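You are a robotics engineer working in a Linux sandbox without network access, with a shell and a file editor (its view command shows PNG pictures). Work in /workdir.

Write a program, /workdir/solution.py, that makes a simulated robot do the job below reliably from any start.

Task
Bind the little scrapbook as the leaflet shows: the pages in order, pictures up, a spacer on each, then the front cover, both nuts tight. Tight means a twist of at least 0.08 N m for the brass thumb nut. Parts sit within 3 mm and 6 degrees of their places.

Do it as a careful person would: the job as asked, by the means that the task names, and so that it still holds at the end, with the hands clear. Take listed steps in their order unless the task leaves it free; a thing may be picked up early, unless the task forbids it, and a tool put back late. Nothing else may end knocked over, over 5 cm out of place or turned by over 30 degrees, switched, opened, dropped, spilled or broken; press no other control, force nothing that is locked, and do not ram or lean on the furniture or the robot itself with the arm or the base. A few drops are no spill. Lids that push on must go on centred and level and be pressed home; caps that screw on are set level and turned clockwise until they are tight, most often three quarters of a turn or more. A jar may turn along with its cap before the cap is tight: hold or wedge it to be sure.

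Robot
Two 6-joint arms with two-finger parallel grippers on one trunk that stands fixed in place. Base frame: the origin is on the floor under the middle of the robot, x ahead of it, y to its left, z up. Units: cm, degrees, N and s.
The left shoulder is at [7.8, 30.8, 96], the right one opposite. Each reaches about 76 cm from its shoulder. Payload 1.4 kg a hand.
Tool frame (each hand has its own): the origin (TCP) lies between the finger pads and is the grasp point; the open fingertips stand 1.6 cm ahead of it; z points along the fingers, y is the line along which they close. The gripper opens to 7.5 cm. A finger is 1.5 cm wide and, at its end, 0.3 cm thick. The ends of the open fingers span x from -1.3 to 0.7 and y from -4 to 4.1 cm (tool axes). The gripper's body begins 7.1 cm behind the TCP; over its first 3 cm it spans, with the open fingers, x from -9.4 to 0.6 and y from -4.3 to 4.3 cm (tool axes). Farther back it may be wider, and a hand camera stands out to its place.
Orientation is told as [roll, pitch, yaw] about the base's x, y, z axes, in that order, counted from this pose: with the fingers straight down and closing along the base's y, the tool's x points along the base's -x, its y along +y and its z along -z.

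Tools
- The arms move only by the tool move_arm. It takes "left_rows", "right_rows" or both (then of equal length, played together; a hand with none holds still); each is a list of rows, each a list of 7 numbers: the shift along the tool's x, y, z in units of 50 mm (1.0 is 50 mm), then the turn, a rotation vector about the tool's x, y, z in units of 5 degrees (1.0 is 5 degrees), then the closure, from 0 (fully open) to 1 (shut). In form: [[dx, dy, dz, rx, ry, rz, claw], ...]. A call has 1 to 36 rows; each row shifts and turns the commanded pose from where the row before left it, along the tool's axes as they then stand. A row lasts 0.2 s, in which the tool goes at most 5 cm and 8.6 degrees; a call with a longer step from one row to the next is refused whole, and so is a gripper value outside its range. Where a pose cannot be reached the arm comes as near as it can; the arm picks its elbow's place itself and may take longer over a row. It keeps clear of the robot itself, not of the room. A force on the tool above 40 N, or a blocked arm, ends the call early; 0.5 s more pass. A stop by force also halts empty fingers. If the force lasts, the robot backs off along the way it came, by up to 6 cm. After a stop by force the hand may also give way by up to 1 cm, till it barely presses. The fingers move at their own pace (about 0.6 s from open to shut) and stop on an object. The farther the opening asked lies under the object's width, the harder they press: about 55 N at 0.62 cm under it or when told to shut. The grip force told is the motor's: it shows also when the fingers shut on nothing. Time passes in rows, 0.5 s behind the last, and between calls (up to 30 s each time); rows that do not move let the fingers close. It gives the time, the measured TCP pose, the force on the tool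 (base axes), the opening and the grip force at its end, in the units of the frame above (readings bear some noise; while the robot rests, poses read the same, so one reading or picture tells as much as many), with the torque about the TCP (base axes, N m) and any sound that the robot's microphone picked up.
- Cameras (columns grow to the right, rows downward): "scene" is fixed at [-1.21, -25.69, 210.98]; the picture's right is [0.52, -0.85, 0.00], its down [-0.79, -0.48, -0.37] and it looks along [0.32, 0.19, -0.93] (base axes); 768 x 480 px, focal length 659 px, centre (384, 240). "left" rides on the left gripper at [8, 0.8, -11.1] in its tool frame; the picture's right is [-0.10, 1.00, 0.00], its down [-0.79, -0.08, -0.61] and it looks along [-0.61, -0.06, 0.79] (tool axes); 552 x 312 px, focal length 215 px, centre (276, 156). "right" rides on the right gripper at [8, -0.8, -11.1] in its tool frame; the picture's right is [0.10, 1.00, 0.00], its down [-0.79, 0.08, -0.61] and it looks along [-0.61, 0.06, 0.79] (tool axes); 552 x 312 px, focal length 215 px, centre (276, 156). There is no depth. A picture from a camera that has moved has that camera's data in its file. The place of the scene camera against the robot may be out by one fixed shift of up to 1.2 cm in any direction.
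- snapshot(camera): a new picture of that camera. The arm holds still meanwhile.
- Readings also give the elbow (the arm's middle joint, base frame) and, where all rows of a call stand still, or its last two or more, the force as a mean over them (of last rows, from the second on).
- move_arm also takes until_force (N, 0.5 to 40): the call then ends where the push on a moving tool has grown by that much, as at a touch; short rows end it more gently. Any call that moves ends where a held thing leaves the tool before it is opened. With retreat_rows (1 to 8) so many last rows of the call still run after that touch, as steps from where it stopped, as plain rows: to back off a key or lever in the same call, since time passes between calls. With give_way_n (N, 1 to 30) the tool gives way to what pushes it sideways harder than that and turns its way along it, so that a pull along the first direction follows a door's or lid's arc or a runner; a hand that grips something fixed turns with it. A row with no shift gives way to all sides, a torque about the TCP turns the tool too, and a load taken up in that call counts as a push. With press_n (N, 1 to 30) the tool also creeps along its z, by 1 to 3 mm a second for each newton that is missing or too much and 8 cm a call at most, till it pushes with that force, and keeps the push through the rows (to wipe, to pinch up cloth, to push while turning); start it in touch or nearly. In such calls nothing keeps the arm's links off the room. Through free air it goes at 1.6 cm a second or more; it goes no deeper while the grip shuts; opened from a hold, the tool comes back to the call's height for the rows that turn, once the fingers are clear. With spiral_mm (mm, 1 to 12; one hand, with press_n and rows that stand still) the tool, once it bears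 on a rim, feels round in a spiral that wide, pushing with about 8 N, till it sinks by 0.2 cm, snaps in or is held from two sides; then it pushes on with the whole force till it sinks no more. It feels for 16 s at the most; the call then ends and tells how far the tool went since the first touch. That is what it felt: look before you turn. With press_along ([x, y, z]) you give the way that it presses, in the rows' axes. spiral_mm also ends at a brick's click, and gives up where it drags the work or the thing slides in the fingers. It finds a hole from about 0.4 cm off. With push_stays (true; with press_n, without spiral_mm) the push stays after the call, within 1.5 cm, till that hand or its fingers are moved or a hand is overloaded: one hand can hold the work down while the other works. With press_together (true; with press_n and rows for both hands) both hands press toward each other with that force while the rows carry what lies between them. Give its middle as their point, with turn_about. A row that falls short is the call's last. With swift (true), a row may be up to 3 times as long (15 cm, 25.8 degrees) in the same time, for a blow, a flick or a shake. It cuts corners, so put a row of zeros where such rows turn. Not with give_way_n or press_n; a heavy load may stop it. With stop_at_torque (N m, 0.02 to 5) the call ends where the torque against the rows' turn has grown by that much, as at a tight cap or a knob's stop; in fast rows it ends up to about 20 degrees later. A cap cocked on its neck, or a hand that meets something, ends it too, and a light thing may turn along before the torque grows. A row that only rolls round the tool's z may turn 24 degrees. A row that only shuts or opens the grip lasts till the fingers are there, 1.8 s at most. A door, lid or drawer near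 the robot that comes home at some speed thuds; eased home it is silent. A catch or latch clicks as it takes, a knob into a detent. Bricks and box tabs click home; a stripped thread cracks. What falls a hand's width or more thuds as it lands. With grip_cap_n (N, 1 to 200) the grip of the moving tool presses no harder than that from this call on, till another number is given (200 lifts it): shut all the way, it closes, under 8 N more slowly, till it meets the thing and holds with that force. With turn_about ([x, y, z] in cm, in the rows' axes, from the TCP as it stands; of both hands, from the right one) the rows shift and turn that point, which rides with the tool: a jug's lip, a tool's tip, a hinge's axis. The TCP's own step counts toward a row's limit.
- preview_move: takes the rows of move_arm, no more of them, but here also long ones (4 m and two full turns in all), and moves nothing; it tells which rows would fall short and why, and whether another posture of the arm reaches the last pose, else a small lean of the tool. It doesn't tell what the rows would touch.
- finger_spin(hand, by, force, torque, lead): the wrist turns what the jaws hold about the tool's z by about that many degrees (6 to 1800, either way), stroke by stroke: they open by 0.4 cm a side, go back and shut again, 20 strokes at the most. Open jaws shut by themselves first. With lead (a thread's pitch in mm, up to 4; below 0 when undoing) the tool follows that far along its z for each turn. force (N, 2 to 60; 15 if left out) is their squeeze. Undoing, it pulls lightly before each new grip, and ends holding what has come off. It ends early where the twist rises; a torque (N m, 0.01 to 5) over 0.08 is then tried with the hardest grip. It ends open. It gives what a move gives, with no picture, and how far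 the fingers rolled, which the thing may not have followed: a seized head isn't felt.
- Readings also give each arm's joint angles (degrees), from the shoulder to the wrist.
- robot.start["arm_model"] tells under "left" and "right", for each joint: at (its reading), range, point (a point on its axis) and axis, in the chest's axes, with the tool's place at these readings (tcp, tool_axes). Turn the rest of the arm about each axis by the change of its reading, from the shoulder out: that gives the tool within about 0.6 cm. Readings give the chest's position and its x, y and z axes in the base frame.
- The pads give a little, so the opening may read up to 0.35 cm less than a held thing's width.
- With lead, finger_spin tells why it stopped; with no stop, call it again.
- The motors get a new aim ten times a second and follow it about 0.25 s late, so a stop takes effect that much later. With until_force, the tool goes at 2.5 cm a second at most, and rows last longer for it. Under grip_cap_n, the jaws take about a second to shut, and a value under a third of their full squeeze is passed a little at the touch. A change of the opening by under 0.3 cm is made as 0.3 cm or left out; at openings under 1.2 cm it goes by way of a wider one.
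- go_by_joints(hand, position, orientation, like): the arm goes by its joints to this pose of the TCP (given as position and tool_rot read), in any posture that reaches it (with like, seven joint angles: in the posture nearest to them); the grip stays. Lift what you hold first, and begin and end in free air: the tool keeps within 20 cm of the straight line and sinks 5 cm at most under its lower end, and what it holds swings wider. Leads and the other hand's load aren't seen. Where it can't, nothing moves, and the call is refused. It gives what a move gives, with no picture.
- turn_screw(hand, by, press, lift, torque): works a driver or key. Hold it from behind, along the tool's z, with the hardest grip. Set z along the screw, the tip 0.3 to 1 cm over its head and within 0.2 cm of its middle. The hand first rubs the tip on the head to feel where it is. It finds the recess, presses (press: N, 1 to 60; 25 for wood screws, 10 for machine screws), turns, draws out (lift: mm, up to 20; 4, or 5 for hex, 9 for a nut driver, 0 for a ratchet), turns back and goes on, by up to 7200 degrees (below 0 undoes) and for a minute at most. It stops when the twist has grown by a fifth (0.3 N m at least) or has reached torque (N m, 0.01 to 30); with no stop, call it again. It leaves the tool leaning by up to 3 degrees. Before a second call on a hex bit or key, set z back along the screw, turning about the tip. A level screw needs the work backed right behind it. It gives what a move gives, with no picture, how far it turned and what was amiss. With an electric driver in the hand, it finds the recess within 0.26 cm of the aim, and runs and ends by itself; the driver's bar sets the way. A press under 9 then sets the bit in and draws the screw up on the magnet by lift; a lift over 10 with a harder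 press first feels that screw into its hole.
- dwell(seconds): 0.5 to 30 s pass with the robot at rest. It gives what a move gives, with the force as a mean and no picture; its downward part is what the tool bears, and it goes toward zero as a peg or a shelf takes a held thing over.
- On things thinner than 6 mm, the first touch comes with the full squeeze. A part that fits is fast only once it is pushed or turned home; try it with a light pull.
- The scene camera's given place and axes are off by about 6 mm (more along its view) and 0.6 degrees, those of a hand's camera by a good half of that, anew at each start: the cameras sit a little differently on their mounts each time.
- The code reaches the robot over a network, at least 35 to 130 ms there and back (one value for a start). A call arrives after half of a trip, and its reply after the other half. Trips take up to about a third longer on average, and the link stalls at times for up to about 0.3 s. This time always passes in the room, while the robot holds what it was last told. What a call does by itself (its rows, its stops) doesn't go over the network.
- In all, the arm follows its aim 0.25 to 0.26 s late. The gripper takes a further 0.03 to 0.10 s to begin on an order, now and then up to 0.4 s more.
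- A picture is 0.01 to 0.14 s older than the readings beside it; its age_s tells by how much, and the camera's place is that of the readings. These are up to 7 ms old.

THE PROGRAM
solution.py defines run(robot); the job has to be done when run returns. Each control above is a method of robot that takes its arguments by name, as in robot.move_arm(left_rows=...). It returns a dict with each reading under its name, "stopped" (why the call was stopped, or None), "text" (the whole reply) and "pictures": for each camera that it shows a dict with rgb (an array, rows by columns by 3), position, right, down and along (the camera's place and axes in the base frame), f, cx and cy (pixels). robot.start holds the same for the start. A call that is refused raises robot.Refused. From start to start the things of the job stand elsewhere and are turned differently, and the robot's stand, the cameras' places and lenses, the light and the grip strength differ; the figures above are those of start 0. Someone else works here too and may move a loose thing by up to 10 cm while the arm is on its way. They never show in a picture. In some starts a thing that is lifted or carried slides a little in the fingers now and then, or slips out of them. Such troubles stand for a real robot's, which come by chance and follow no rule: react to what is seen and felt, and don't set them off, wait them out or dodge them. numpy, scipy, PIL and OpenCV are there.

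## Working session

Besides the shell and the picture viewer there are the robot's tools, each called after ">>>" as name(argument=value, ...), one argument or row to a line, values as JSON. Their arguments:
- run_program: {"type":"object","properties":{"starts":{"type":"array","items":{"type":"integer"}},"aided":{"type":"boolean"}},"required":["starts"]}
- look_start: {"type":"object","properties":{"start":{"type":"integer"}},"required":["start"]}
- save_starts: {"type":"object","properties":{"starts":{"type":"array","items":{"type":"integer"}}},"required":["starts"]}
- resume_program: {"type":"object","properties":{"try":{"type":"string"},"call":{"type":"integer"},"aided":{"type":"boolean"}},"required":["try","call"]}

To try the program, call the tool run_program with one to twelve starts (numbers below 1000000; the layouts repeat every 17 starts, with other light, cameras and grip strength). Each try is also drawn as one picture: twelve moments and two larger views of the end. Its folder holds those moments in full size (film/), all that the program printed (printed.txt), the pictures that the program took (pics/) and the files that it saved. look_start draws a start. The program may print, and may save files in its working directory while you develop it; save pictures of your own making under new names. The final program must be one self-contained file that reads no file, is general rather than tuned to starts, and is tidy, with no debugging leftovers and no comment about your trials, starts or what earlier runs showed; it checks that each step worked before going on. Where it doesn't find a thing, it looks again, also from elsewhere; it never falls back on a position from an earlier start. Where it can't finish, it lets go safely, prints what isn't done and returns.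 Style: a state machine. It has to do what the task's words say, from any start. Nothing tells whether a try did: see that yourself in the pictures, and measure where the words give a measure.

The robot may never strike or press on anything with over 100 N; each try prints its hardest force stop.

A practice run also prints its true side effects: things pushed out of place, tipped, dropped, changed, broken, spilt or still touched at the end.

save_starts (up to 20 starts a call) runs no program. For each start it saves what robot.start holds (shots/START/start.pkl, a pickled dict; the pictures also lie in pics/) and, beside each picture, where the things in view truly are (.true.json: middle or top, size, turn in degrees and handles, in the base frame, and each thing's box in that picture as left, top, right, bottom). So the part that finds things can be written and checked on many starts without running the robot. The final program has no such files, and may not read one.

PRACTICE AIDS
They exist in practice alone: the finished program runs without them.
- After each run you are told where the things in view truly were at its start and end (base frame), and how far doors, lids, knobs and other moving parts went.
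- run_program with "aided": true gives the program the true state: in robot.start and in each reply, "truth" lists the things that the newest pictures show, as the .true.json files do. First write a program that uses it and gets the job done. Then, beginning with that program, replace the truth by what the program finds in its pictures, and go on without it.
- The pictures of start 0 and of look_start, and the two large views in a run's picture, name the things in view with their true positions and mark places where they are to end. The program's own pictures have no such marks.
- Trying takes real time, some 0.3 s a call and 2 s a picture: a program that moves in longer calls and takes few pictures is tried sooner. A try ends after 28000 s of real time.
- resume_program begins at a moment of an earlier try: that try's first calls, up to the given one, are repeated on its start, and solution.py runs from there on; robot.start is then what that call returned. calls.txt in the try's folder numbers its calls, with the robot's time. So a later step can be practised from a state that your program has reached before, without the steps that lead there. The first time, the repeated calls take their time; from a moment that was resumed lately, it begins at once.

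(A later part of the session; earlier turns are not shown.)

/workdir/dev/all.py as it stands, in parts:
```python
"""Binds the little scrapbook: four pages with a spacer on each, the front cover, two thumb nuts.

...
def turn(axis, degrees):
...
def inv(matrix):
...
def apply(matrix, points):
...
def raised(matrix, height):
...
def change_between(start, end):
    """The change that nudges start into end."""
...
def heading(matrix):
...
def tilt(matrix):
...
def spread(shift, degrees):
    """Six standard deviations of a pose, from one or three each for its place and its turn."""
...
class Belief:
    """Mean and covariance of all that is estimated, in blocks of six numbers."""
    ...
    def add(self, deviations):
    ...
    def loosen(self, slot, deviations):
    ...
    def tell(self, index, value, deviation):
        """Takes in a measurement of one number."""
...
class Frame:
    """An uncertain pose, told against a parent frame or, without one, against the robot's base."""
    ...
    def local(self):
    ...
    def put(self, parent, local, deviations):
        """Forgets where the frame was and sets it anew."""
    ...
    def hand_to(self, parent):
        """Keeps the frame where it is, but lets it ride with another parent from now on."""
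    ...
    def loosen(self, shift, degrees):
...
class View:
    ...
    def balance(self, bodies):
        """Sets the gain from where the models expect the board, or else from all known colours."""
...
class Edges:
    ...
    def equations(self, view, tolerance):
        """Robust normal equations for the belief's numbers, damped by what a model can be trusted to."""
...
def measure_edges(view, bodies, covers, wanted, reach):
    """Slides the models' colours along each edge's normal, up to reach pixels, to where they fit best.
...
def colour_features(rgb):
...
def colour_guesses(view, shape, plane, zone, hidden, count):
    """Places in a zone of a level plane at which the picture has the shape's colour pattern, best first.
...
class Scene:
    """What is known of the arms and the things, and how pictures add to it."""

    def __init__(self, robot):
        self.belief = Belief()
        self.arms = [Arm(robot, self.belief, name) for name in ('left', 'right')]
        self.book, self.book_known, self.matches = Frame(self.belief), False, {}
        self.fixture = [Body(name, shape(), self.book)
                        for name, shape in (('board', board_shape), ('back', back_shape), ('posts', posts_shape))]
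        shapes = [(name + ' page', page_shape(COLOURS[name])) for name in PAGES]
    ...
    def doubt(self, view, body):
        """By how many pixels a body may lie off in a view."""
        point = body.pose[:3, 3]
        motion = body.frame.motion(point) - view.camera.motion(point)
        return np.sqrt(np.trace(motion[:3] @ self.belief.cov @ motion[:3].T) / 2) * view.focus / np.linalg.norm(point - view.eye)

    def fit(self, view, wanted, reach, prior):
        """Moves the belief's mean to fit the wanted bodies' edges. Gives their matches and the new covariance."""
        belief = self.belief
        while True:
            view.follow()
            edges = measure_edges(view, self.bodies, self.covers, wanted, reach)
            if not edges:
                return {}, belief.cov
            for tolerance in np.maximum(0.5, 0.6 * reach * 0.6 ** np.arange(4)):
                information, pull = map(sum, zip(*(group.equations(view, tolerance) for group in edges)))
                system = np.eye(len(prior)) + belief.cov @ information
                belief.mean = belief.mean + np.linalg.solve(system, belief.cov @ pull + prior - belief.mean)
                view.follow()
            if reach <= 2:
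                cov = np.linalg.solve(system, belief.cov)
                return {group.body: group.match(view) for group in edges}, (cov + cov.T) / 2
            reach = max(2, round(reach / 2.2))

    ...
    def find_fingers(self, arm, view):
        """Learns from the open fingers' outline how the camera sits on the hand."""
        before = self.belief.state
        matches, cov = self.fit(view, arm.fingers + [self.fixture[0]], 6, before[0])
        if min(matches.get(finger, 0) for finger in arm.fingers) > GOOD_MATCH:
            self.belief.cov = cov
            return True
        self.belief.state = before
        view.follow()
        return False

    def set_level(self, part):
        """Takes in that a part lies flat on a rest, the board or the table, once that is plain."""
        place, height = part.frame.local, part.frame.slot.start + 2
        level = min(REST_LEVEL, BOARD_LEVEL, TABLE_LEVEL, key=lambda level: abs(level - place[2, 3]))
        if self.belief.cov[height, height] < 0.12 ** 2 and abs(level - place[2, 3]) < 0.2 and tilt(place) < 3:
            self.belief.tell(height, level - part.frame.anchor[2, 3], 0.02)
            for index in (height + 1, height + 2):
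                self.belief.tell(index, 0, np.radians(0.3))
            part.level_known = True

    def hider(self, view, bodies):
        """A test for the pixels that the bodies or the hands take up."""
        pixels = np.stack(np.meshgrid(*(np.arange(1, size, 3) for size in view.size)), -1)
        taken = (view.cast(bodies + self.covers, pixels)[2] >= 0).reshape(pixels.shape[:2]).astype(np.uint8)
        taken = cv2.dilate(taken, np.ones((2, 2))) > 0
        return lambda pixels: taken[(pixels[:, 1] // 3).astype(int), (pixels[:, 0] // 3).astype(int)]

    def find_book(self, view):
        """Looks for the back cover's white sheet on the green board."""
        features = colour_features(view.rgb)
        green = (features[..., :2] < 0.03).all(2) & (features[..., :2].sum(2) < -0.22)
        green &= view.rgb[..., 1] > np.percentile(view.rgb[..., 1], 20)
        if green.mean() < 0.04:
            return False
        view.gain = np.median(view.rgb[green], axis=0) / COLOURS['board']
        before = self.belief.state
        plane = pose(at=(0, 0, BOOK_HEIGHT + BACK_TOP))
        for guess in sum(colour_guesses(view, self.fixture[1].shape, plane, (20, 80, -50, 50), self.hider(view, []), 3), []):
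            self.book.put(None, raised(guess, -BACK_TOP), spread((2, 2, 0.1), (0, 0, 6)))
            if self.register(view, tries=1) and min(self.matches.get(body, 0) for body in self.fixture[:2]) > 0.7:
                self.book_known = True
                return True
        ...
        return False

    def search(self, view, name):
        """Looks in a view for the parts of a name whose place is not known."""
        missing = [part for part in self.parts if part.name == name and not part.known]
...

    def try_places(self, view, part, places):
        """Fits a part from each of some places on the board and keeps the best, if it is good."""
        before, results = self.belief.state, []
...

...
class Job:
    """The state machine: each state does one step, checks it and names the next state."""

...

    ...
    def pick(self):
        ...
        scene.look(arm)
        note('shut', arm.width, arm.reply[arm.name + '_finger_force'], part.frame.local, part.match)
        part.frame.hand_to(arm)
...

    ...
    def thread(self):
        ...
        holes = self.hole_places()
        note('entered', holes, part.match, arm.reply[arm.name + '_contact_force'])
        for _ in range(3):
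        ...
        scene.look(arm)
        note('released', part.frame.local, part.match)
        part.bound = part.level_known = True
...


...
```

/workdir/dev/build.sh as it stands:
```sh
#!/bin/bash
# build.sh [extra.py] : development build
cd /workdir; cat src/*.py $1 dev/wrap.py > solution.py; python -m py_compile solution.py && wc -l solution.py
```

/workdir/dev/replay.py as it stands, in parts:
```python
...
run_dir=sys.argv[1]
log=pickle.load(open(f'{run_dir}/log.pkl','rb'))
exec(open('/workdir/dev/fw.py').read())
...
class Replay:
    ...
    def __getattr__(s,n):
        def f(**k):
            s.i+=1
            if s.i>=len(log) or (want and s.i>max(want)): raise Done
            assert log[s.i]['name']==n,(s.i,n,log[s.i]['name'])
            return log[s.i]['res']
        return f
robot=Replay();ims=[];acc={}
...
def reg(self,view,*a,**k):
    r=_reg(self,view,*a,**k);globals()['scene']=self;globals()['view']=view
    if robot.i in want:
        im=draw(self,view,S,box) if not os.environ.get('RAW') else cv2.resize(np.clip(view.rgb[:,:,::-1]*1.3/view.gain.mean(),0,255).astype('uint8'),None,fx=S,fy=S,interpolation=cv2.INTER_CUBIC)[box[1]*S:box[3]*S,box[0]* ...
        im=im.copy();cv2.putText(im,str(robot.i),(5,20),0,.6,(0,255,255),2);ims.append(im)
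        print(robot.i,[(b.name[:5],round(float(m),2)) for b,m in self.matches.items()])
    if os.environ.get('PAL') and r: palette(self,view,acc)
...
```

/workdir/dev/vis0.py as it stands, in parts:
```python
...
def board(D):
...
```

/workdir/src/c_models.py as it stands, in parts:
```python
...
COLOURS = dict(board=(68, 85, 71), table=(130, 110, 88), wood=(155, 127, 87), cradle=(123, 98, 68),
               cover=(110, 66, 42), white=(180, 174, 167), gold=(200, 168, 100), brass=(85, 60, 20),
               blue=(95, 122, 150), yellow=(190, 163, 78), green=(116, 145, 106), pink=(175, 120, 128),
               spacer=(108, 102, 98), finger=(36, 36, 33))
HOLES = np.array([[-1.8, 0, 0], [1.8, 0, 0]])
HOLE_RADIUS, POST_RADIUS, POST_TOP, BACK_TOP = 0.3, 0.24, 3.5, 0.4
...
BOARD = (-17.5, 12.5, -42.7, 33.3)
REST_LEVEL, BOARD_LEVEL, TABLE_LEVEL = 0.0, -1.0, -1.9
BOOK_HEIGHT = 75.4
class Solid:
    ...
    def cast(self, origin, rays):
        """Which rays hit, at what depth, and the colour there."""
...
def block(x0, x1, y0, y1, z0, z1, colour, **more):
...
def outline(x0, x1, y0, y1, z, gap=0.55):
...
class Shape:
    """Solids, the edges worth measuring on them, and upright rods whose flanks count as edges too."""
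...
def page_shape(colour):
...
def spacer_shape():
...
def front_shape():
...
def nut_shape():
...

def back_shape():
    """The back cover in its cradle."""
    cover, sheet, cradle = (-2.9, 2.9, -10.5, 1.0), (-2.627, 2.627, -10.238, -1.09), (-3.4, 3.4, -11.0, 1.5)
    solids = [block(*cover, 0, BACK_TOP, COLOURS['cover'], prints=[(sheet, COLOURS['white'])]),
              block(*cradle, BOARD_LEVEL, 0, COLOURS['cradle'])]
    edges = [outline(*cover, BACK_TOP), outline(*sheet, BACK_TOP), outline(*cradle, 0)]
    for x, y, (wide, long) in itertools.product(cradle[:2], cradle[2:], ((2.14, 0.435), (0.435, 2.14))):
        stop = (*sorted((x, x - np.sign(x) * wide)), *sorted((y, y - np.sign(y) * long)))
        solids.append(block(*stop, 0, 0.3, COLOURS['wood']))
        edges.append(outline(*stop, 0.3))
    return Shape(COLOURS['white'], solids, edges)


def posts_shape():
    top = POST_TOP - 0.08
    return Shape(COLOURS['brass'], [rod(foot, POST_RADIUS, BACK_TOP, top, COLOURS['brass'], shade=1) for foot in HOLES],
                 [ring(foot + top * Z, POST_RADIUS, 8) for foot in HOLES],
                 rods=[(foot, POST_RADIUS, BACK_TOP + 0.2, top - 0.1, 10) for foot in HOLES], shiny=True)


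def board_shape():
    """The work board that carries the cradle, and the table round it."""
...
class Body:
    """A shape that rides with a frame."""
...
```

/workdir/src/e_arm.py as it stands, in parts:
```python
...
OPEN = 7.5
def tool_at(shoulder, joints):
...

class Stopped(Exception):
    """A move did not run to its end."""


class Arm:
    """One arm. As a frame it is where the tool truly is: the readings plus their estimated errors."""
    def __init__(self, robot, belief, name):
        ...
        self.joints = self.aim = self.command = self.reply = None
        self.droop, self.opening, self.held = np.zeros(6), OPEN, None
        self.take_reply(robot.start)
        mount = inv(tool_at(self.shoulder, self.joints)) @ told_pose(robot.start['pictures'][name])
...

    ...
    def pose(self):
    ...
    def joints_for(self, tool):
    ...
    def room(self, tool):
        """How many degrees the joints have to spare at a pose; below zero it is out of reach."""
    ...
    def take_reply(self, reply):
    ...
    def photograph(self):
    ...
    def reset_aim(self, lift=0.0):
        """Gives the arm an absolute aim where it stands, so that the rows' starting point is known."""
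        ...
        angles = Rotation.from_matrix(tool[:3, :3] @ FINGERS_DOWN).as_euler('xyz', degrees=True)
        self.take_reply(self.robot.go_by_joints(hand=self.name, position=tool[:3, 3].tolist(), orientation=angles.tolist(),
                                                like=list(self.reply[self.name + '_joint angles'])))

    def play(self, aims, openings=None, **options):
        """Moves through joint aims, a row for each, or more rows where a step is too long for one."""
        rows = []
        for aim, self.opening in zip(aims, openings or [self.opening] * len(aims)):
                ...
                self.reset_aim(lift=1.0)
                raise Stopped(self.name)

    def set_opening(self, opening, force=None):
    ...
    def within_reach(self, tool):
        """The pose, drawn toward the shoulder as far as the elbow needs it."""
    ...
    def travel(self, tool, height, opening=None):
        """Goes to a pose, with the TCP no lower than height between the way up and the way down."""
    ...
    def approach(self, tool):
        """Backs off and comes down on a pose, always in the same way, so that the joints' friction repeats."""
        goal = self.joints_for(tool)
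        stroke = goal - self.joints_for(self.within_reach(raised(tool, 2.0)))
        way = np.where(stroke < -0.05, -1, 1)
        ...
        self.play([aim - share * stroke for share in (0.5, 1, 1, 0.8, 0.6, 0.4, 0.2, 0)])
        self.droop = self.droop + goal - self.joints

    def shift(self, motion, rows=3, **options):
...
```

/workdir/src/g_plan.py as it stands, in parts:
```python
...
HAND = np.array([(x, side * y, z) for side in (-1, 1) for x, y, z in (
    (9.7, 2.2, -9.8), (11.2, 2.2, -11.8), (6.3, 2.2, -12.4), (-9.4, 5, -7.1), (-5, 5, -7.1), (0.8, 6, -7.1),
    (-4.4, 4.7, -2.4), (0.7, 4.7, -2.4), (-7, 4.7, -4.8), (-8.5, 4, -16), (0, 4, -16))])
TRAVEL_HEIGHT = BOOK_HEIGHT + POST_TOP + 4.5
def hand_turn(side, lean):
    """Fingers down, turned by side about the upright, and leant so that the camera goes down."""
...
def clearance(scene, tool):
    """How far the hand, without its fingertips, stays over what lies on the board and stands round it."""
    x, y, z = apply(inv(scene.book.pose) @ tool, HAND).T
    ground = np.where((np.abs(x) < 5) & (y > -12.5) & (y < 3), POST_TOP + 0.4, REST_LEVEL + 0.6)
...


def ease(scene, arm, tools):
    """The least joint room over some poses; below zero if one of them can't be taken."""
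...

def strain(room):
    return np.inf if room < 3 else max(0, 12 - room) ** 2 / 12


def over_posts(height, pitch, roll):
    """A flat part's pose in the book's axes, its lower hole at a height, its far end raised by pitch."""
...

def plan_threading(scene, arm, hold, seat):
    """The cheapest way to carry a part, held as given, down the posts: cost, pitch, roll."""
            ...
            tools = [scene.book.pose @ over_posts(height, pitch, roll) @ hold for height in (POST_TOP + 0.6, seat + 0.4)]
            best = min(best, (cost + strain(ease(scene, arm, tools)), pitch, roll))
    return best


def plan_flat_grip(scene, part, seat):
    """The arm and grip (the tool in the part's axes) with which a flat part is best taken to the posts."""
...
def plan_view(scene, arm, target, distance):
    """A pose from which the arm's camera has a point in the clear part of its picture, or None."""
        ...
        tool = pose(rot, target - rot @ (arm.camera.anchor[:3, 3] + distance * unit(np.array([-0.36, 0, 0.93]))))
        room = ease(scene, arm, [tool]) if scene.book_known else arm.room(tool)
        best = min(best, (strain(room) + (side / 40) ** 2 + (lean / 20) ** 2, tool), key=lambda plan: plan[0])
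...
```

View /workdir/v/a.png

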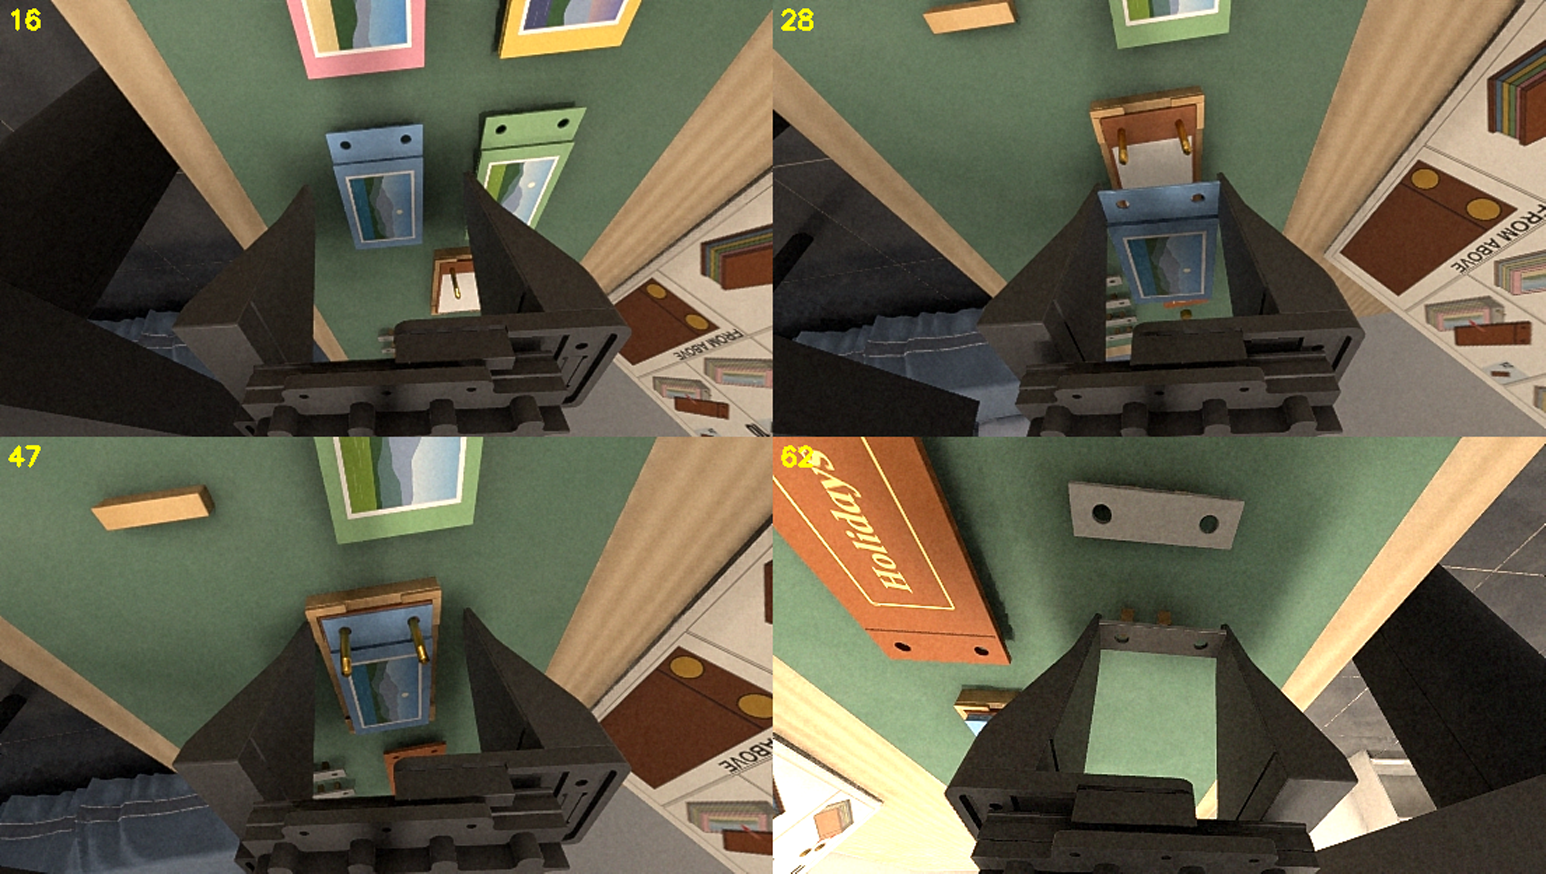

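```bash
cd /workdir && mkdir -p old && cp -r src old/src_ctx1 && python - <<'E'
import re
def sub(path, a, b, count=1):
    s=open(path).read()
    assert a in s, (path, a)
    open(path,'w').write(s.replace(a,b,count))

# models: the cradle belongs to the board, the back cover to the book
s=open('src/c_models.py').read()
i=s.index('def back_shape'); j=s.index('def posts_shape')
s=s[:i]+'''def back_shape():
    cover, sheet = (-2.9, 2.9, -10.5, 1.0), (-2.627, 2.627, -10.238, -1.09)
    return Shape(COLOURS['white'], [block(*cover, 0, BACK_TOP, COLOURS['cover'], prints=[(sheet, COLOURS['white'])])],
                 [outline(*cover, BACK_TOP), outline(*sheet, BACK_TOP)])


def cradle_shape():
    cradle = (-3.4, 3.4, -11.0, 1.5)
    solids, edges = [block(*cradle, BOARD_LEVEL, 0, COLOURS['cradle'])], [outline(*cradle, 0)]
    for x, y, (wide, long) in itertools.product(cradle[:2], cradle[2:], ((2.14, 0.435), (0.435, 2.14))):
        stop = (*sorted((x, x - np.sign(x) * wide)), *sorted((y, y - np.sign(y) * long)))
        solids.append(block(*stop, 0, 0.3, COLOURS['wood']))
        edges.append(outline(*stop, 0.3))
    return Shape(COLOURS['cradle'], solids, edges)


'''+s[j:]
open('src/c_models.py','w').write(s)

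sub('src/e_arm.py','''        self.take_reply(self.robot.go_by_joints(hand=self.name, position=tool[:3, 3].tolist(), orientation=angles.tolist(),
                                                like=list(self.reply[self.name + '_joint angles'])))
''','''        try:
            self.take_reply(self.robot.go_by_joints(hand=self.name, position=tool[:3, 3].tolist(), orientation=angles.tolist(),
                                                    like=list(self.reply[self.name + '_joint angles'])))
        except self.robot.Refused:
            self.aim, self.command = self.joints, tool_at(self.shoulder, self.joints)
''')
sub('src/e_arm.py','''                raise Stopped(self.name)
''','''                raise Setback(f"the {self.name} arm stopped: {self.reply['stopped'] or 'out of reach'}")
''')
sub('src/e_arm.py','''class Stopped(Exception):
    """A move did not run to its end."""
''','''class Setback(Exception):
    """A step did not work."""
''')
sub('src/e_arm.py','''        goal = self.joints_for(tool)
        stroke = goal''','''        if self.room(tool) < -1:
            raise Setback(f'a pose is beyond the {self.name} arm')
        goal = self.joints_for(tool)
        stroke = goal''')
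sub('src/e_arm.py','''        self.droop = self.droop + goal - self.joints
''','''        self.droop = np.clip(self.droop + 0.6 * (goal - self.joints), -2, 2)
''')
sub('src/e_arm.py','''        self.droop, self.opening, self.held = np.zeros(6), OPEN, None
''','''        self.droop, self.opening = np.zeros(6), OPEN
''')
E
cat > src/f_scene.py <<'E'
# ---------------------------------------------------------------- scene

PAGES = ('blue', 'yellow', 'green', 'pink')
GOOD_MATCH, SURE_MATCH = 0.62, 0.75


class Part(Body):
    """A loose thing. Its frame rides with the board, a hand or the book, and with nothing while it is not found."""

    def __init__(self, name, shape, belief):
        super().__init__(name, shape, Frame(belief))
        self.match, self.level_known, self.bound = None, False, False

    @property
    def known(self):
        return self.frame.parent is not None

    @property
    def seen(self):
        return self.known and self.match is not None and self.match > GOOD_MATCH

    def forget(self):
        self.frame.parent, self.level_known, self.bound = None, False, False


class Scene:
    """What is known of the arms and the things, and how pictures add to it."""

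    def __init__(self, robot):
        self.belief, self.matches = Belief(), {}
        self.arms = [Arm(robot, self.belief, name) for name in ('left', 'right')]
        self.board, self.board_known = Frame(self.belief), False
        self.book = Frame(self.belief, self.board, deviations=spread((0.04, 0.04, 0.01), (0.1, 0.1, 0.4)))
        self.fixture = [Body('board', board_shape(), self.board), Body('cradle', cradle_shape(), self.board),
                        Body('back', back_shape(), self.book), Body('posts', posts_shape(), self.book)]
        shapes = [(name + ' page', page_shape(COLOURS[name])) for name in PAGES]
        shapes += [('front cover', front_shape())] + [('spacer', spacer_shape())] * 4 + [('nut', nut_shape())] * 2
        self.parts = [Part(name, shape, self.belief) for name, shape in shapes]

    @property
    def bodies(self):
        return self.fixture + [part for part in self.parts if part.known]

    @property
    def covers(self):
        return [body for arm in self.arms for body in arm.covers()]

    def in_book(self, body):
        return inv(self.book.pose) @ body.pose

    def doubt(self, view, body):
        """By how many pixels a body may lie off in a view."""
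        point = body.pose[:3, 3]
        motion = body.frame.motion(point) - view.camera.motion(point)
        return np.sqrt(np.trace(motion[:3] @ self.belief.cov @ motion[:3].T) / 2) * view.focus / np.linalg.norm(point - view.eye)

    def fit(self, view, wanted, reach, prior):
        """Moves the belief's mean to fit the wanted bodies' edges. Gives their matches and the new covariance."""
        belief = self.belief
        while True:
            view.follow()
            edges = measure_edges(view, self.bodies, self.covers, wanted, reach)
            if not edges:
                return {}, belief.cov
            for tolerance in np.maximum(0.5, 0.6 * reach * 0.6 ** np.arange(4)):
                information, pull = map(sum, zip(*(group.equations(view, tolerance) for group in edges)))
                system = np.eye(len(prior)) + belief.cov @ information
                belief.mean = belief.mean + np.linalg.solve(system, belief.cov @ pull + prior - belief.mean)
                view.follow()
            if reach <= 2:
                cov = np.linalg.solve(system, belief.cov)
                return {group.body: group.match(view) for group in edges}, (cov + cov.T) / 2
            reach = max(2, round(reach / 2.2))

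    def best_fit(self, view, wanted, reach, tries, balance=False):
        """Fits the wanted bodies from the belief's mean and then from other likely starts, till they match."""
        belief, prior = self.belief, self.belief.mean.copy()
        draw, best = np.random.default_rng(0), (0, {}, (prior, belief.cov))
        for attempt in range(tries):
            belief.mean = draw.multivariate_normal(prior, belief.cov, method='eigh') if attempt else prior.copy()
            view.follow()
            if balance:
                view.balance(self.bodies + self.covers)
            matches, cov = self.fit(view, wanted, reach, prior)
            if matches and np.mean([*matches.values()]) > best[0]:
                best = np.mean([*matches.values()]), matches, (belief.mean, cov)
            if best[0] > SURE_MATCH:
                break
        belief.mean = prior
        view.follow()
        return best

    def register(self, view, tries=8):
        """Fits all that is known to a view, and learns from the bodies that match. Tells whether it fitted."""
        belief, prior = self.belief, self.belief.mean.copy()
        reach = int(np.clip(2.5 * self.doubt(view, self.fixture[0]), 3, 12))
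        score, self.matches, (mean, cov) = self.best_fit(view, self.bodies, reach, tries, balance=True)
        if score > 0.45:
            belief.mean = mean
            fitting = [body for body, match in self.matches.items() if body in self.fixture or match > GOOD_MATCH]
            belief.cov = self.fit(view, fitting, 2, prior)[1] if 0 < len(fitting) < len(self.matches) else cov
        else:
            self.matches = {}
        view.follow()
        for part in self.parts:
            part.match = self.matches.get(part)
        return bool(self.matches)

    def follow(self, view, part):
        """Looks round a part's place for a better fit, in case that it has slid or tipped."""
        for shift, degrees in ((0.25, 4), (0.6, 12)):
            if (part.match or 0) > SURE_MATCH:
                break
            before = self.belief.state
            part.frame.loosen(shift, degrees)
            match, _, state = self.best_fit(view, [part], 6, 5)
            if match > max(GOOD_MATCH, (part.match or 0) + 0.1):
                self.belief.state, part.match = state, match
            else:
                self.belief.state = before
            view.follow()

    def look(self, arm, focus=None):
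        """Takes a picture and learns from it, most of all about one part."""
        view = arm.photograph()
        self.book.loosen((0.01, 0.01, 0), (0, 0, 0.1))
        for part in self.parts:
            if part.frame.parent in self.arms:
                part.frame.loosen((0.04, 0.01, 0.04), (0.15, 0.8, 0.15))
            elif not part.bound:
                part.frame.loosen(0.01, 0.08)
        if not self.register(view):
            raise Setback('a picture shows nothing that is known')
        if focus and focus.known:
            self.follow(view, focus)
        for part in self.parts:
            if part.seen and not part.level_known and part.frame.parent is self.board:
                self.set_level(part)
        return view

    def find_fingers(self, arm, view):
        """Learns from the open fingers' outline how the camera sits on the hand."""
        before = self.belief.state
        matches, cov = self.fit(view, arm.fingers + [self.fixture[0]], 6, before[0])
        arm.fingers_found = min(matches.get(finger, 0) for finger in arm.fingers) > GOOD_MATCH
        self.belief.state = (self.belief.mean, cov) if arm.fingers_found else before
        view.follow()

    def set_level(self, part):
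        """Takes in that a part lies flat on a rest, the board or the table, once that is plain."""
        place, height = part.frame.local, part.frame.slot.start + 2
        level = min(REST_LEVEL, BOARD_LEVEL, TABLE_LEVEL, key=lambda level: abs(level - place[2, 3]))
        if self.belief.cov[height, height] < 0.12 ** 2 and abs(level - place[2, 3]) < 0.2 and tilt(place) < 3:
            self.belief.tell(height, level - part.frame.anchor[2, 3], 0.02)
            for index in (height + 1, height + 2):
                self.belief.tell(index, 0, np.radians(0.3))
            part.level_known = True

    def hider(self, view, bodies):
        """A test for the pixels that the bodies or the hands take up."""
        pixels = np.stack(np.meshgrid(*(np.arange(1, size, 3) for size in view.size)), -1)
        taken = (view.cast(bodies + self.covers, pixels)[2] >= 0).reshape(pixels.shape[:2]).astype(np.uint8)
        taken = cv2.dilate(taken, np.ones((2, 2))) > 0
        return lambda pixels: taken[(pixels[:, 1] // 3).astype(int), (pixels[:, 0] // 3).astype(int)]

    def find_board(self, view):
        """Looks for the back cover's white sheet on the green board."""
        features = colour_features(view.rgb)
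        green = (features[..., :2] < 0.03).all(2) & (features[..., :2].sum(2) < -0.22)
        green &= view.rgb[..., 1] > np.percentile(view.rgb[..., 1], 20)
        if green.mean() < 0.04:
            return
        view.gain = np.median(view.rgb[green], axis=0) / COLOURS['board']
        before = self.belief.state
        plane = pose(at=(0, 0, BOOK_HEIGHT + BACK_TOP))
        for guess in sum(colour_guesses(view, self.fixture[2].shape, plane, (20, 80, -50, 50), self.hider(view, []), 3), []):
            self.board.put(None, raised(guess, -BACK_TOP), spread((2, 2, 0.1), (0, 0, 6)))
            if self.register(view, tries=1) and min(self.matches.get(body, 0) for body in self.fixture[:3]) > GOOD_MATCH:
                self.board_known = True
                return
            self.belief.state = before

    def search(self, view, name):
        """Looks in a view for the parts of a name whose place is not known."""
        missing = [part for part in self.parts if part.name == name and not part.known]
        if not missing:
            return
        shape = missing[0].shape
        rise = 0.6 * shape.high[2]
        plane = raised(self.board.pose, rise + (BOARD_LEVEL if shape.shiny else REST_LEVEL - 0.2))
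        zone, hidden = np.add(BOARD, (-12, 2, -14, 14)), self.hider(view, self.bodies[1:])
        for guesses in colour_guesses(view, shape, plane, zone, hidden, len(missing) + 2):
            if missing and self.try_places(view, missing[0], [raised(inv(self.board.pose) @ guess, -rise) for guess in guesses]):
                missing.pop(0)

    def try_places(self, view, part, places):
        """Fits a part from each of some places on the board and keeps the best, if it is good."""
        before, results = self.belief.state, []
        for place in places:
            part.frame.put(self.board, place, spread((0.8, 0.8, 0.6), (1, 1, 0) if part.shape.shiny else (4, 4, 8)))
            matches, cov = self.fit(view, [part], 5, self.belief.mean.copy())
            results.append((matches.get(part, 0) * (not self.overlaps(part)), place, (self.belief.mean, cov)))
            self.belief.state = before
        part.match, part.frame.anchor, state = max(results, key=lambda result: result[0])
        if part.match > SURE_MATCH:
            self.belief.state = state
        else:
            part.forget()
        view.follow()
        return part.known

    def overlaps(self, part):
        return any(other is not part and other.known and other.name == part.name
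                   and np.linalg.norm(other.middle - part.middle) < 1.2 for other in self.parts)


E
python - <<'E'
def sub(path, a, b, count=1):
    s=open(path).read()
    assert a in s, (path, a)
    open(path,'w').write(s.replace(a,b,count))
sub('/workdir/src/e_arm.py','self.droop, self.opening = np.zeros(6), OPEN','self.droop, self.opening, self.fingers_found = np.zeros(6), OPEN, False')
sub('/workdir/src/g_plan.py','scene.book_known','scene.board_known')
sub('/workdir/src/g_plan.py','x, y, z = apply(inv(scene.book.pose) @ tool, HAND).T','x, y, z = apply(inv(scene.board.pose) @ tool, HAND).T')
sub('/workdir/src/g_plan.py','''def strain(room):
    return np.inf if room < 3 else max(0, 12 - room) ** 2 / 12
''','''def strain(room, least=3):
    return np.inf if room < least else max(0, 12 - room) ** 2 / 12
''')
sub('/workdir/src/g_plan.py','def plan_threading(scene, arm, hold, seat):','def plan_threading(scene, arm, hold, seat, least=3):')
sub('/workdir/src/g_plan.py','cost + strain(ease(scene, arm, tools)), pitch','cost + strain(ease(scene, arm, tools), least), pitch')
E
cat > src/h_job.py <<'E'
# ---------------------------------------------------------------- the job

ORDER = [name for colour in PAGES for name in (colour + ' page', 'spacer')] + ['front cover']
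SURVEY = ((47, 8), (47, 20), (47, -12), (47, -32))
MOST_SETBACKS = 12


def note(*words):
    pass


class Job:
    """The state machine: each state does one step, checks it and names the next state."""

    def __init__(self, robot):
        self.robot, self.scene = robot, Scene(robot)
        self.todo, self.stack_top, self.setbacks = list(ORDER), BACK_TOP, 0
        self.part = self.arm = self.grip = self.course = None
        self.state = self.start

    def run(self):
        while self.state:
            note('STATE', self.state.__name__, self.part and self.part.name)
            try:
                self.state = self.state()
            except Setback as setback:
                note('SETBACK', setback)
                self.setbacks += 1
                self.state = self.recover if self.setbacks <= MOST_SETBACKS else None

    # ---- helpers

    def park(self, arm):
        side = np.sign(arm.shoulder[1])
        arm.travel(pose(hand_turn(0, 10), (30, 37 * side, 94)), TRAVEL_HEIGHT + 3)

    def use(self, arm):
        if self.arm not in (None, arm):
            self.park(self.arm)
        self.arm = arm

    def look(self):
        """Looks with the working hand, and tells whether the part at hand is seen."""
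        self.scene.look(self.arm, self.part)
        return self.part.seen

    def scan(self, spot, distance=32):
        """Looks at a spot with the nearer hand, for all that is not found yet."""
        scene = self.scene
        for arm in sorted(scene.arms, key=lambda arm: np.linalg.norm(spot - arm.shoulder)):
            tool = plan_view(scene, arm, spot, distance)
            if tool is not None:
                break
        else:
            return
        self.use(arm)
        arm.travel(tool, TRAVEL_HEIGHT)
        if scene.board_known:
            view = scene.look(arm)
        else:
            view = arm.photograph()
            scene.find_board(view)
        if scene.board_known:
            if not arm.fingers_found:
                scene.find_fingers(arm, view)
            for name in dict.fromkeys(part.name for part in scene.parts):
                scene.search(view, name)
        note('scan', arm.fingers_found, [part.name for part in scene.parts if not part.known])

    def hole_offsets(self):
        """Where the holes of the part at hand are, told from the feet of the posts."""
        holes = apply(self.scene.in_book(self.part), HOLES)
        return holes[np.argsort(holes[:, 0])] - HOLES

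    # ---- states

    def start(self):
        for arm in self.scene.arms:
            arm.reset_aim()
            self.park(arm)
        return self.survey

    def survey(self):
        for x, y in SURVEY:
            self.scan(np.array([x, y, BOOK_HEIGHT]))
        return self.choose

    def choose(self):
        if not self.todo:
            return None
        parts = [part for part in self.scene.parts if part.name == self.todo[0] and part.known and not part.bound]
        if not parts:
            self.setbacks += 1
            return self.survey if self.setbacks <= MOST_SETBACKS else None
        self.part = min(parts, key=lambda part: np.linalg.norm(part.frame.local[:2, 3]))
        arm, self.grip = plan_flat_grip(self.scene, self.part, self.stack_top)
        if arm is None:
            raise Setback('no grip is in reach')
        self.use(arm)
        return self.pick

    def pick(self):
        scene, arm, part = self.scene, self.arm, self.part
        arm.travel(arm.within_reach(raised(part.pose @ self.grip, 4)), TRAVEL_HEIGHT, OPEN)
        arm.reset_aim()
        view = scene.look(arm, part)
        if not part.seen:
            note('not there', part.match)
            part.forget()
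            scene.search(view, part.name)
            raise Setback(f'the {part.name} is not where it was')
        for _ in range(5):
            arm.approach(raised(part.pose @ self.grip, 1.3))
            if not self.look():
                raise Setback(f'the {part.name} is not seen')
            miss = change_between(arm.pose, raised(part.pose @ self.grip, 1.3))
            note('hover', miss[:3], part.match, arm.droop)
            if np.linalg.norm(miss[:3]) < 0.22:
                break
        for _ in range(3):
            arm.shift(change_between(arm.pose, part.pose @ self.grip)[2] * np.eye(6)[2], 4)
            self.look()
            miss = change_between(arm.pose, part.pose @ self.grip)
            note('down', miss[:3], part.match)
            if miss[2] > -0.17:
                break
        if not part.seen or np.linalg.norm(miss[:3]) > 0.45:
            raise Setback(f'the hand missed the {part.name}')
        arm.set_opening(0, 14)
        part.frame.loosen((0.15, 0.1, 0.05), (1, 1, 2))
        self.look()
        note('shut', arm.width, arm.reply[arm.name + '_finger_force'], part.frame.local, part.match)
        if abs(arm.width - 2 * part.shape.high[0]) > 0.4:
            raise Setback(f'the fingers did not close on the {part.name}')
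        part.frame.hand_to(arm)
        part.level_known = False
        arm.shift(np.r_[0, 0, 2, 0, 0, 0], 4)
        self.look()
        note('lifted', arm.width, inv(part.frame.local) @ inv(self.grip), part.match)
        return self.carry

    def tool_for(self, height):
        pitch, roll, half = self.course
        return self.scene.book.pose @ over_posts(height, pitch, roll) @ pose(turn(Z, half)) @ inv(self.part.frame.local)

    def plan_course(self):
        hold = inv(self.part.frame.local)
        cost, *self.course = min((*plan_threading(self.scene, self.arm, pose(turn(Z, half)) @ hold, self.stack_top, 0), half)
                                 for half in ((0, 180) if self.part.name == 'spacer' else (0,)))
        note('course', cost, self.course)
        if cost == np.inf:
            raise Setback('the posts are out of reach with this grip')

    def carry(self):
        self.plan_course()
        self.arm.travel(self.arm.within_reach(self.tool_for(POST_TOP + 2)), TRAVEL_HEIGHT)
        self.arm.reset_aim()
        if not self.look():
            raise Setback(f'the {self.part.name} is not seen in the hand')
        note('above', self.hole_offsets(), self.part.match)
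        self.plan_course()
        return self.thread

    def thread(self):
        arm = self.arm
        for attempt in range(12):
            arm.approach(self.tool_for(POST_TOP + 0.35))
            if not self.look():
                raise Setback(f'the {self.part.name} is not seen in the hand')
            holes = self.hole_offsets()
            note('align', holes, self.part.match, arm.droop)
            if np.hypot(*holes[:, :2].T).max() > 0.08 + 0.01 * attempt or not 0.03 < holes[:, 2].min() - POST_TOP < 0.6:
                continue
            arm.shift(np.r_[0, 0, POST_TOP - 0.8 - holes[:, 2].mean(), 0, 0, 0], 4)
            self.part.frame.loosen(0.03, 1.5)
            self.look()
            holes = self.hole_offsets()
            note('entered', holes, self.part.match, arm.reply[arm.name + '_contact_force'])
            if holes[:, 2].max() < POST_TOP - 0.15 and np.hypot(*holes[:, :2].T).max() < 0.25:
                return self.lower
        raise Setback(f'the {self.part.name} does not go on the posts')

    def lower(self):
        scene, arm, part = self.scene, self.arm, self.part
        for _ in range(2):
            gap = self.hole_offsets()[:, 2].min() - self.stack_top - 0.55
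            if gap < 0.35:
                break
            arm.shift(np.r_[0, 0, -gap, 0, 0, 0], 5)
            part.frame.loosen(0.03, 1.5)
            self.look()
            note('lower', self.hole_offsets(), part.match, arm.reply[arm.name + '_contact_force'])
        arm.set_opening(OPEN)
        part.frame.put(scene.book, pose(turn(Z, self.course[2]), (0, 0, self.stack_top)), spread((0.05, 0.05, 0.08), 1))
        arm.shift(np.r_[0, 0, 2, 0, 0, 0], 3)
        return self.check_seat

    def check_seat(self):
        part = self.part
        self.look()
        holes = self.hole_offsets()
        note('released', part.frame.local, part.match)
        if not part.seen or np.abs(holes - self.stack_top * Z).max() > 0.22 or tilt(part.frame.local) > 4:
            raise Setback(f'the {part.name} does not lie on the stack')
        part.frame.put(self.scene.book, pose(turn(Z, heading(part.frame.local)), (*part.frame.local[:2, 3], self.stack_top)),
                       spread(0.03, (0.3, 0.3, 0.6)))
        part.bound = True
        self.stack_top += part.shape.thickness
        self.todo.pop(0)
        self.setbacks = 0
        return self.choose

    def recover(self):
        return None


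def run(robot):
    Job(robot).run()
E
cat > dev/wrap.py <<'E'


# ================= development wrapper (not part of the final program)
import pickle, time, traceback, io, os
_LOG = []; _NOTES = []; _T = [0.0]; _JOB = [None]; _STATES = {}; _BASE = [0]
def _fmt(w):
    if isinstance(w, np.ndarray):
        if w.shape == (4, 4): w = np.r_[w[:3, 3], np.degrees(Rotation.from_matrix(w[:3, :3]).as_rotvec())]
        return '[' + ' '.join(f'{x:.2f}' for x in w.ravel()) + ']'
    if isinstance(w, (float, np.floating)): return f'{w:.2f}'
    return str(w)
def _shapes(scene):
    return [b.shape for b in scene.fixture + scene.parts + [f for a in scene.arms for f in a.fingers + [a.palm]]]
def _dump(job):
    ids = {id(s): i for i, s in enumerate(_shapes(job.scene))}
    class P(pickle.Pickler):
        def persistent_id(s, o):
            if o is job.robot: return ('robot', 0)
            if isinstance(o, type) and globals().get(o.__name__) is o and o.__module__ == Job.__module__: return ('cls', o.__name__)
            if id(o) in ids: return ('shape', ids[id(o)])
            if isinstance(o, np.ndarray) and o.dtype == np.uint8 and o.ndim == 3: return ('none', 0)
    f = io.BytesIO(); P(f).dump(job); return f.getvalue()
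def _load(data, robot, first):
    class R: start = first
    shapes = _shapes(Scene(R))
    class U(pickle.Unpickler):
        def persistent_load(s, p):
            return dict(robot=lambda: robot, cls=lambda: globals()[p[1]], shape=lambda: shapes[p[1]], none=lambda: None)[p[0]]()
    job = U(io.BytesIO(data)).load()
    fresh = Job(R)
    for old, new in [(job, fresh), (job.scene, fresh.scene), *zip(job.scene.arms, fresh.scene.arms), *zip(job.scene.parts, fresh.scene.parts)]:
        for k, v in new.__dict__.items(): old.__dict__.setdefault(k, v)
    return job
def note(*words):
    call = _BASE[0] + len(_LOG) - 1
    if words[0] == 'STATE' and _JOB[0] is not None: _STATES.setdefault(call, _dump(_JOB[0]))
    _NOTES.append(f'{call} {_T[0]:.0f}s ' + ' '.join(_fmt(w) for w in words))
class _Logged:
    def __init__(s, robot):
        s.r, s.start, s.Refused = robot, robot.start, robot.Refused
        _LOG.append(dict(name='start', args={}, res=robot.start))
    def __getattr__(s, n):
        def f(**k):
            try: r = getattr(s.r, n)(**k)
            except s.Refused as e:
                _LOG.append(dict(name=n, args=k, res=None, refused=str(e))); note('REFUSED', n, str(e)[:200]); raise
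            _T[0] = r.get('time_s', _T[0])
            _LOG.append(dict(name=n, args=k, res=r)); return r
        return f
def run(robot):
    t = time.time(); live = type(robot).__name__ != 'Replay'; first = robot.start
    try:
        logged = _Logged(robot); resume = globals().get('RESUME')
        if resume:
            saved = pickle.load(open(f'/workdir/runs/{resume[0]}/states.pkl', 'rb')); first = saved['first']
            _JOB[0] = _load(saved[resume[1]], logged, first); _BASE[0] = resume[1]
        else: _JOB[0] = Job(logged)
        globals().get('experiment', Job.run)(_JOB[0])
    except Exception:
        _NOTES.append(traceback.format_exc()); print(traceback.format_exc()[-600:])
    finally:
        if live:
            for entry in _LOG[1:]:
                for picture in ((entry['res'] or {}).get('pictures') or {}).values():
                    picture['rgb'] = cv2.imencode('.png', picture['rgb'])[1]
            pickle.dump(_LOG, open('log.pkl', 'wb')); open('notes.txt', 'w').write('\n'.join(_NOTES) + '\n')
            pickle.dump(dict(_STATES, first=first), open('states.pkl', 'wb'))
            print('real', round(time.time() - t), 'sim', _T[0], 'calls', len(_LOG), 'todo', len(_JOB[0].todo), 'setbacks', sum('SETBACK' in n for n in _NOTES))
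E
cat > dev/logs.py <<'E'
import pickle,cv2
def load_log(run_dir):
    log=pickle.load(open(f'{run_dir}/log.pkl','rb'))
    for e in log:
        for p in ((e['res'] or {}).get('pictures') or {}).values():
            if p['rgb'].ndim<3: p['rgb']=cv2.imdecode(p['rgb'],1)
    return log
E
python - <<'E'
s=open('/workdir/dev/replay.py').read()
s=s.replace("log=pickle.load(open(f'{run_dir}/log.pkl','rb'))","exec(open('/workdir/dev/logs.py').read());log=load_log(run_dir)")
s=s.replace("if s.i>=len(log) or (want and s.i>max(want)): raise Done","if s.i>=len(log) or (want and s.i+_BASE[0]>max(want)): raise Done")
s=s.replace("            return log[s.i]['res']","            if log[s.i]['res'] is None: raise s.Refused(log[s.i]['refused'])\n            return log[s.i]['res']")
s=s.replace("if robot.i in want:","call=robot.i+_BASE[0]\n    if call in want:").replace("str(robot.i)","str(call)").replace("print(robot.i,","print(call,")
open('/workdir/dev/replay.py','w').write(s)
E
echo > dev/x.py; dev/build.sh dev/x.py; df -h /workdir | tail -1; du -sh runs
```

```text
1351 solution.py
/dev/vda        252G  1.8G   80G   3% /
291M	runs
```

>>> run_program(
  starts=[2,12],
)

```text
start 2: the program ran to its end; ended at 44 s after 27 calls; force stops 0; side effects: mini leaf blue is still touched; picture: runs/012_start2/film.png
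truly, at the start (base frame, cm): blue scrapbook page middle [42.0, 10.0, 75.7], turned -90.0 degrees; grey spacer strip middle [41.5, -18.5, 75.5], turned -90.0 degrees; yellow scrapbook page middle [51.2, 24.5, 75.7], turned -90.0 degrees; grey spacer strip middle [41.5, -24.0, 75.5], turned -90.0 degrees; green scrapbook page middle [51.2, 10.0, 75.7], turned -90.0 degrees; grey spacer strip middle [41.5, -29.5, 75.5], turned -90.0 degrees; pink scrapbook page middle [42.0, 24.5, 75.7], turned -90.0 degrees; grey spacer strip middle [41.5, -35.0, 75.5], turned -90.0 degrees; scrapbook front middle [51.2, -21.6, 75.6], turned -90.0 degrees; brass thumb nut middle [51.2, -32.5, 74.9], turned -90.0 degrees; brass thumb nut middle [51.2, -37.5, 74.9], turned -90.0 degrees; green craft board middle [47.0, -5.0, 74.6], turned -90.0 degrees; scrapbook back middle [49.5, -5.1, 77.1], turned -90.0 degrees
truly, at the end (base frame, cm): blue scrapbook page middle [41.3, 10.3, 76.3], turned -89.0 degrees; grey spacer strip middle [41.5, -18.5, 75.5], turned -90.0 degrees; yellow scrapbook page middle [51.2, 24.5, 75.7], turned -90.0 degrees; grey spacer strip middle [41.5, -24.0, 75.5], turned -90.0 degrees; green scrapbook page middle [51.2, 10.0, 75.7], turned -90.0 degrees; grey spacer strip middle [41.5, -29.5, 75.5], turned -90.0 degrees; pink scrapbook page middle [42.0, 24.5, 75.7], turned -90.0 degrees; grey spacer strip middle [41.5, -35.0, 75.5], turned -90.0 degrees; scrapbook front middle [51.2, -21.6, 75.6], turned -90.0 degrees; brass thumb nut middle [51.2, -32.5, 74.9], turned -90.0 degrees; brass thumb nut middle [51.2, -37.5, 74.9], turned -90.0 degrees; green craft board middle [47.0, -5.0, 74.6], turned -90.0 degrees; scrapbook back middle [49.5, -5.1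, 77.1], turned -90.0 degrees; orange t-shirt middle [61.1, 53.7, 77.3], its own corners (two of the hem, then the upper outer ends) [[53.8, 53.7, 73.6], [61.0, 55.1, 73.6], [66.4, 44.4, 73.6], [56.2, 62.1, 73.6]], the middle of its top edge [69.0, 52.7, 74.2], 19% lying open; scrapbook leaflet middle [81.0, -3.6, 86.8], turned -97.0 degrees
real 44 sim 44.4 calls 28 todo 9 setbacks 1

start 12: the program ran to its end; ended at 24 s after 11 calls; force stops 0; side effects: none; picture: runs/012_start12/film.png
truly, at the start (base frame, cm): blue scrapbook page middle [32.0, 20.0, 75.7], turned -90.0 degrees; grey spacer strip middle [31.5, -8.5, 75.5], turned -90.0 degrees; yellow scrapbook page middle [41.2, 34.5, 75.7], turned -90.0 degrees; grey spacer strip middle [31.5, -14.0, 75.5], turned -90.0 degrees; green scrapbook page middle [41.2, 20.0, 75.7], turned -90.0 degrees; grey spacer strip middle [31.5, -19.5, 75.5], turned -90.0 degrees; pink scrapbook page middle [32.0, 34.5, 75.7], turned -90.0 degrees; grey spacer strip middle [31.5, -25.0, 75.5], turned -90.0 degrees; scrapbook front middle [41.2, -11.6, 75.6], turned -90.0 degrees; brass thumb nut middle [41.2, -22.5, 74.9], turned -90.0 degrees; brass thumb nut middle [42.7, -30.7, 74.9], turned -43.0 degrees; scrapbook back middle [39.5, 4.9, 77.1], turned -90.0 degrees; green craft board middle [37.0, 5.0, 74.6], turned -90.0 degrees
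truly, at the end (base frame, cm): blue scrapbook page middle [32.0, 20.0, 75.7], turned -90.0 degrees; grey spacer strip middle [31.5, -8.5, 75.5], turned -90.0 degrees; yellow scrapbook page middle [41.2, 34.5, 75.7], turned -90.0 degrees; grey spacer strip middle [31.5, -14.0, 75.5], turned -90.0 degrees; green scrapbook page middle [41.2, 20.0, 75.7], turned -90.0 degrees; grey spacer strip middle [31.5, -19.5, 75.5], turned -90.0 degrees; pink scrapbook page middle [32.0, 34.5, 75.7], turned -90.0 degrees; grey spacer strip middle [31.5, -25.0, 75.5], turned -90.0 degrees; scrapbook front middle [41.2, -11.6, 75.6], turned -90.0 degrees; brass thumb nut middle [41.2, -22.5, 74.9], turned -90.0 degrees; brass thumb nut middle [42.7, -30.7, 74.9], turned -43.0 degrees; scrapbook back middle [39.5, 4.9, 77.1], turned -90.0 degrees; green craft board middle [37.0, 5.0, 74.6], turned -90.0 degrees; scrapbook leaflet middle [70.7, 3.9, 86.8], turned -79.0 degrees; orange t-shirt middle [51.1, 63.7, 77.3], its own corners (two of the hem, then the upper outer ends) [[43.8, 63.7, 73.6], [51.0, 65.1, 73.6], [56.4, 54.4, 73.6], [46.2, 72.1, 73.6]], the middle of its top edge [59.0, 62.8, 74.2], 19% lying open
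real 26 sim 23.6 calls 12 todo 9 setbacks 1
```

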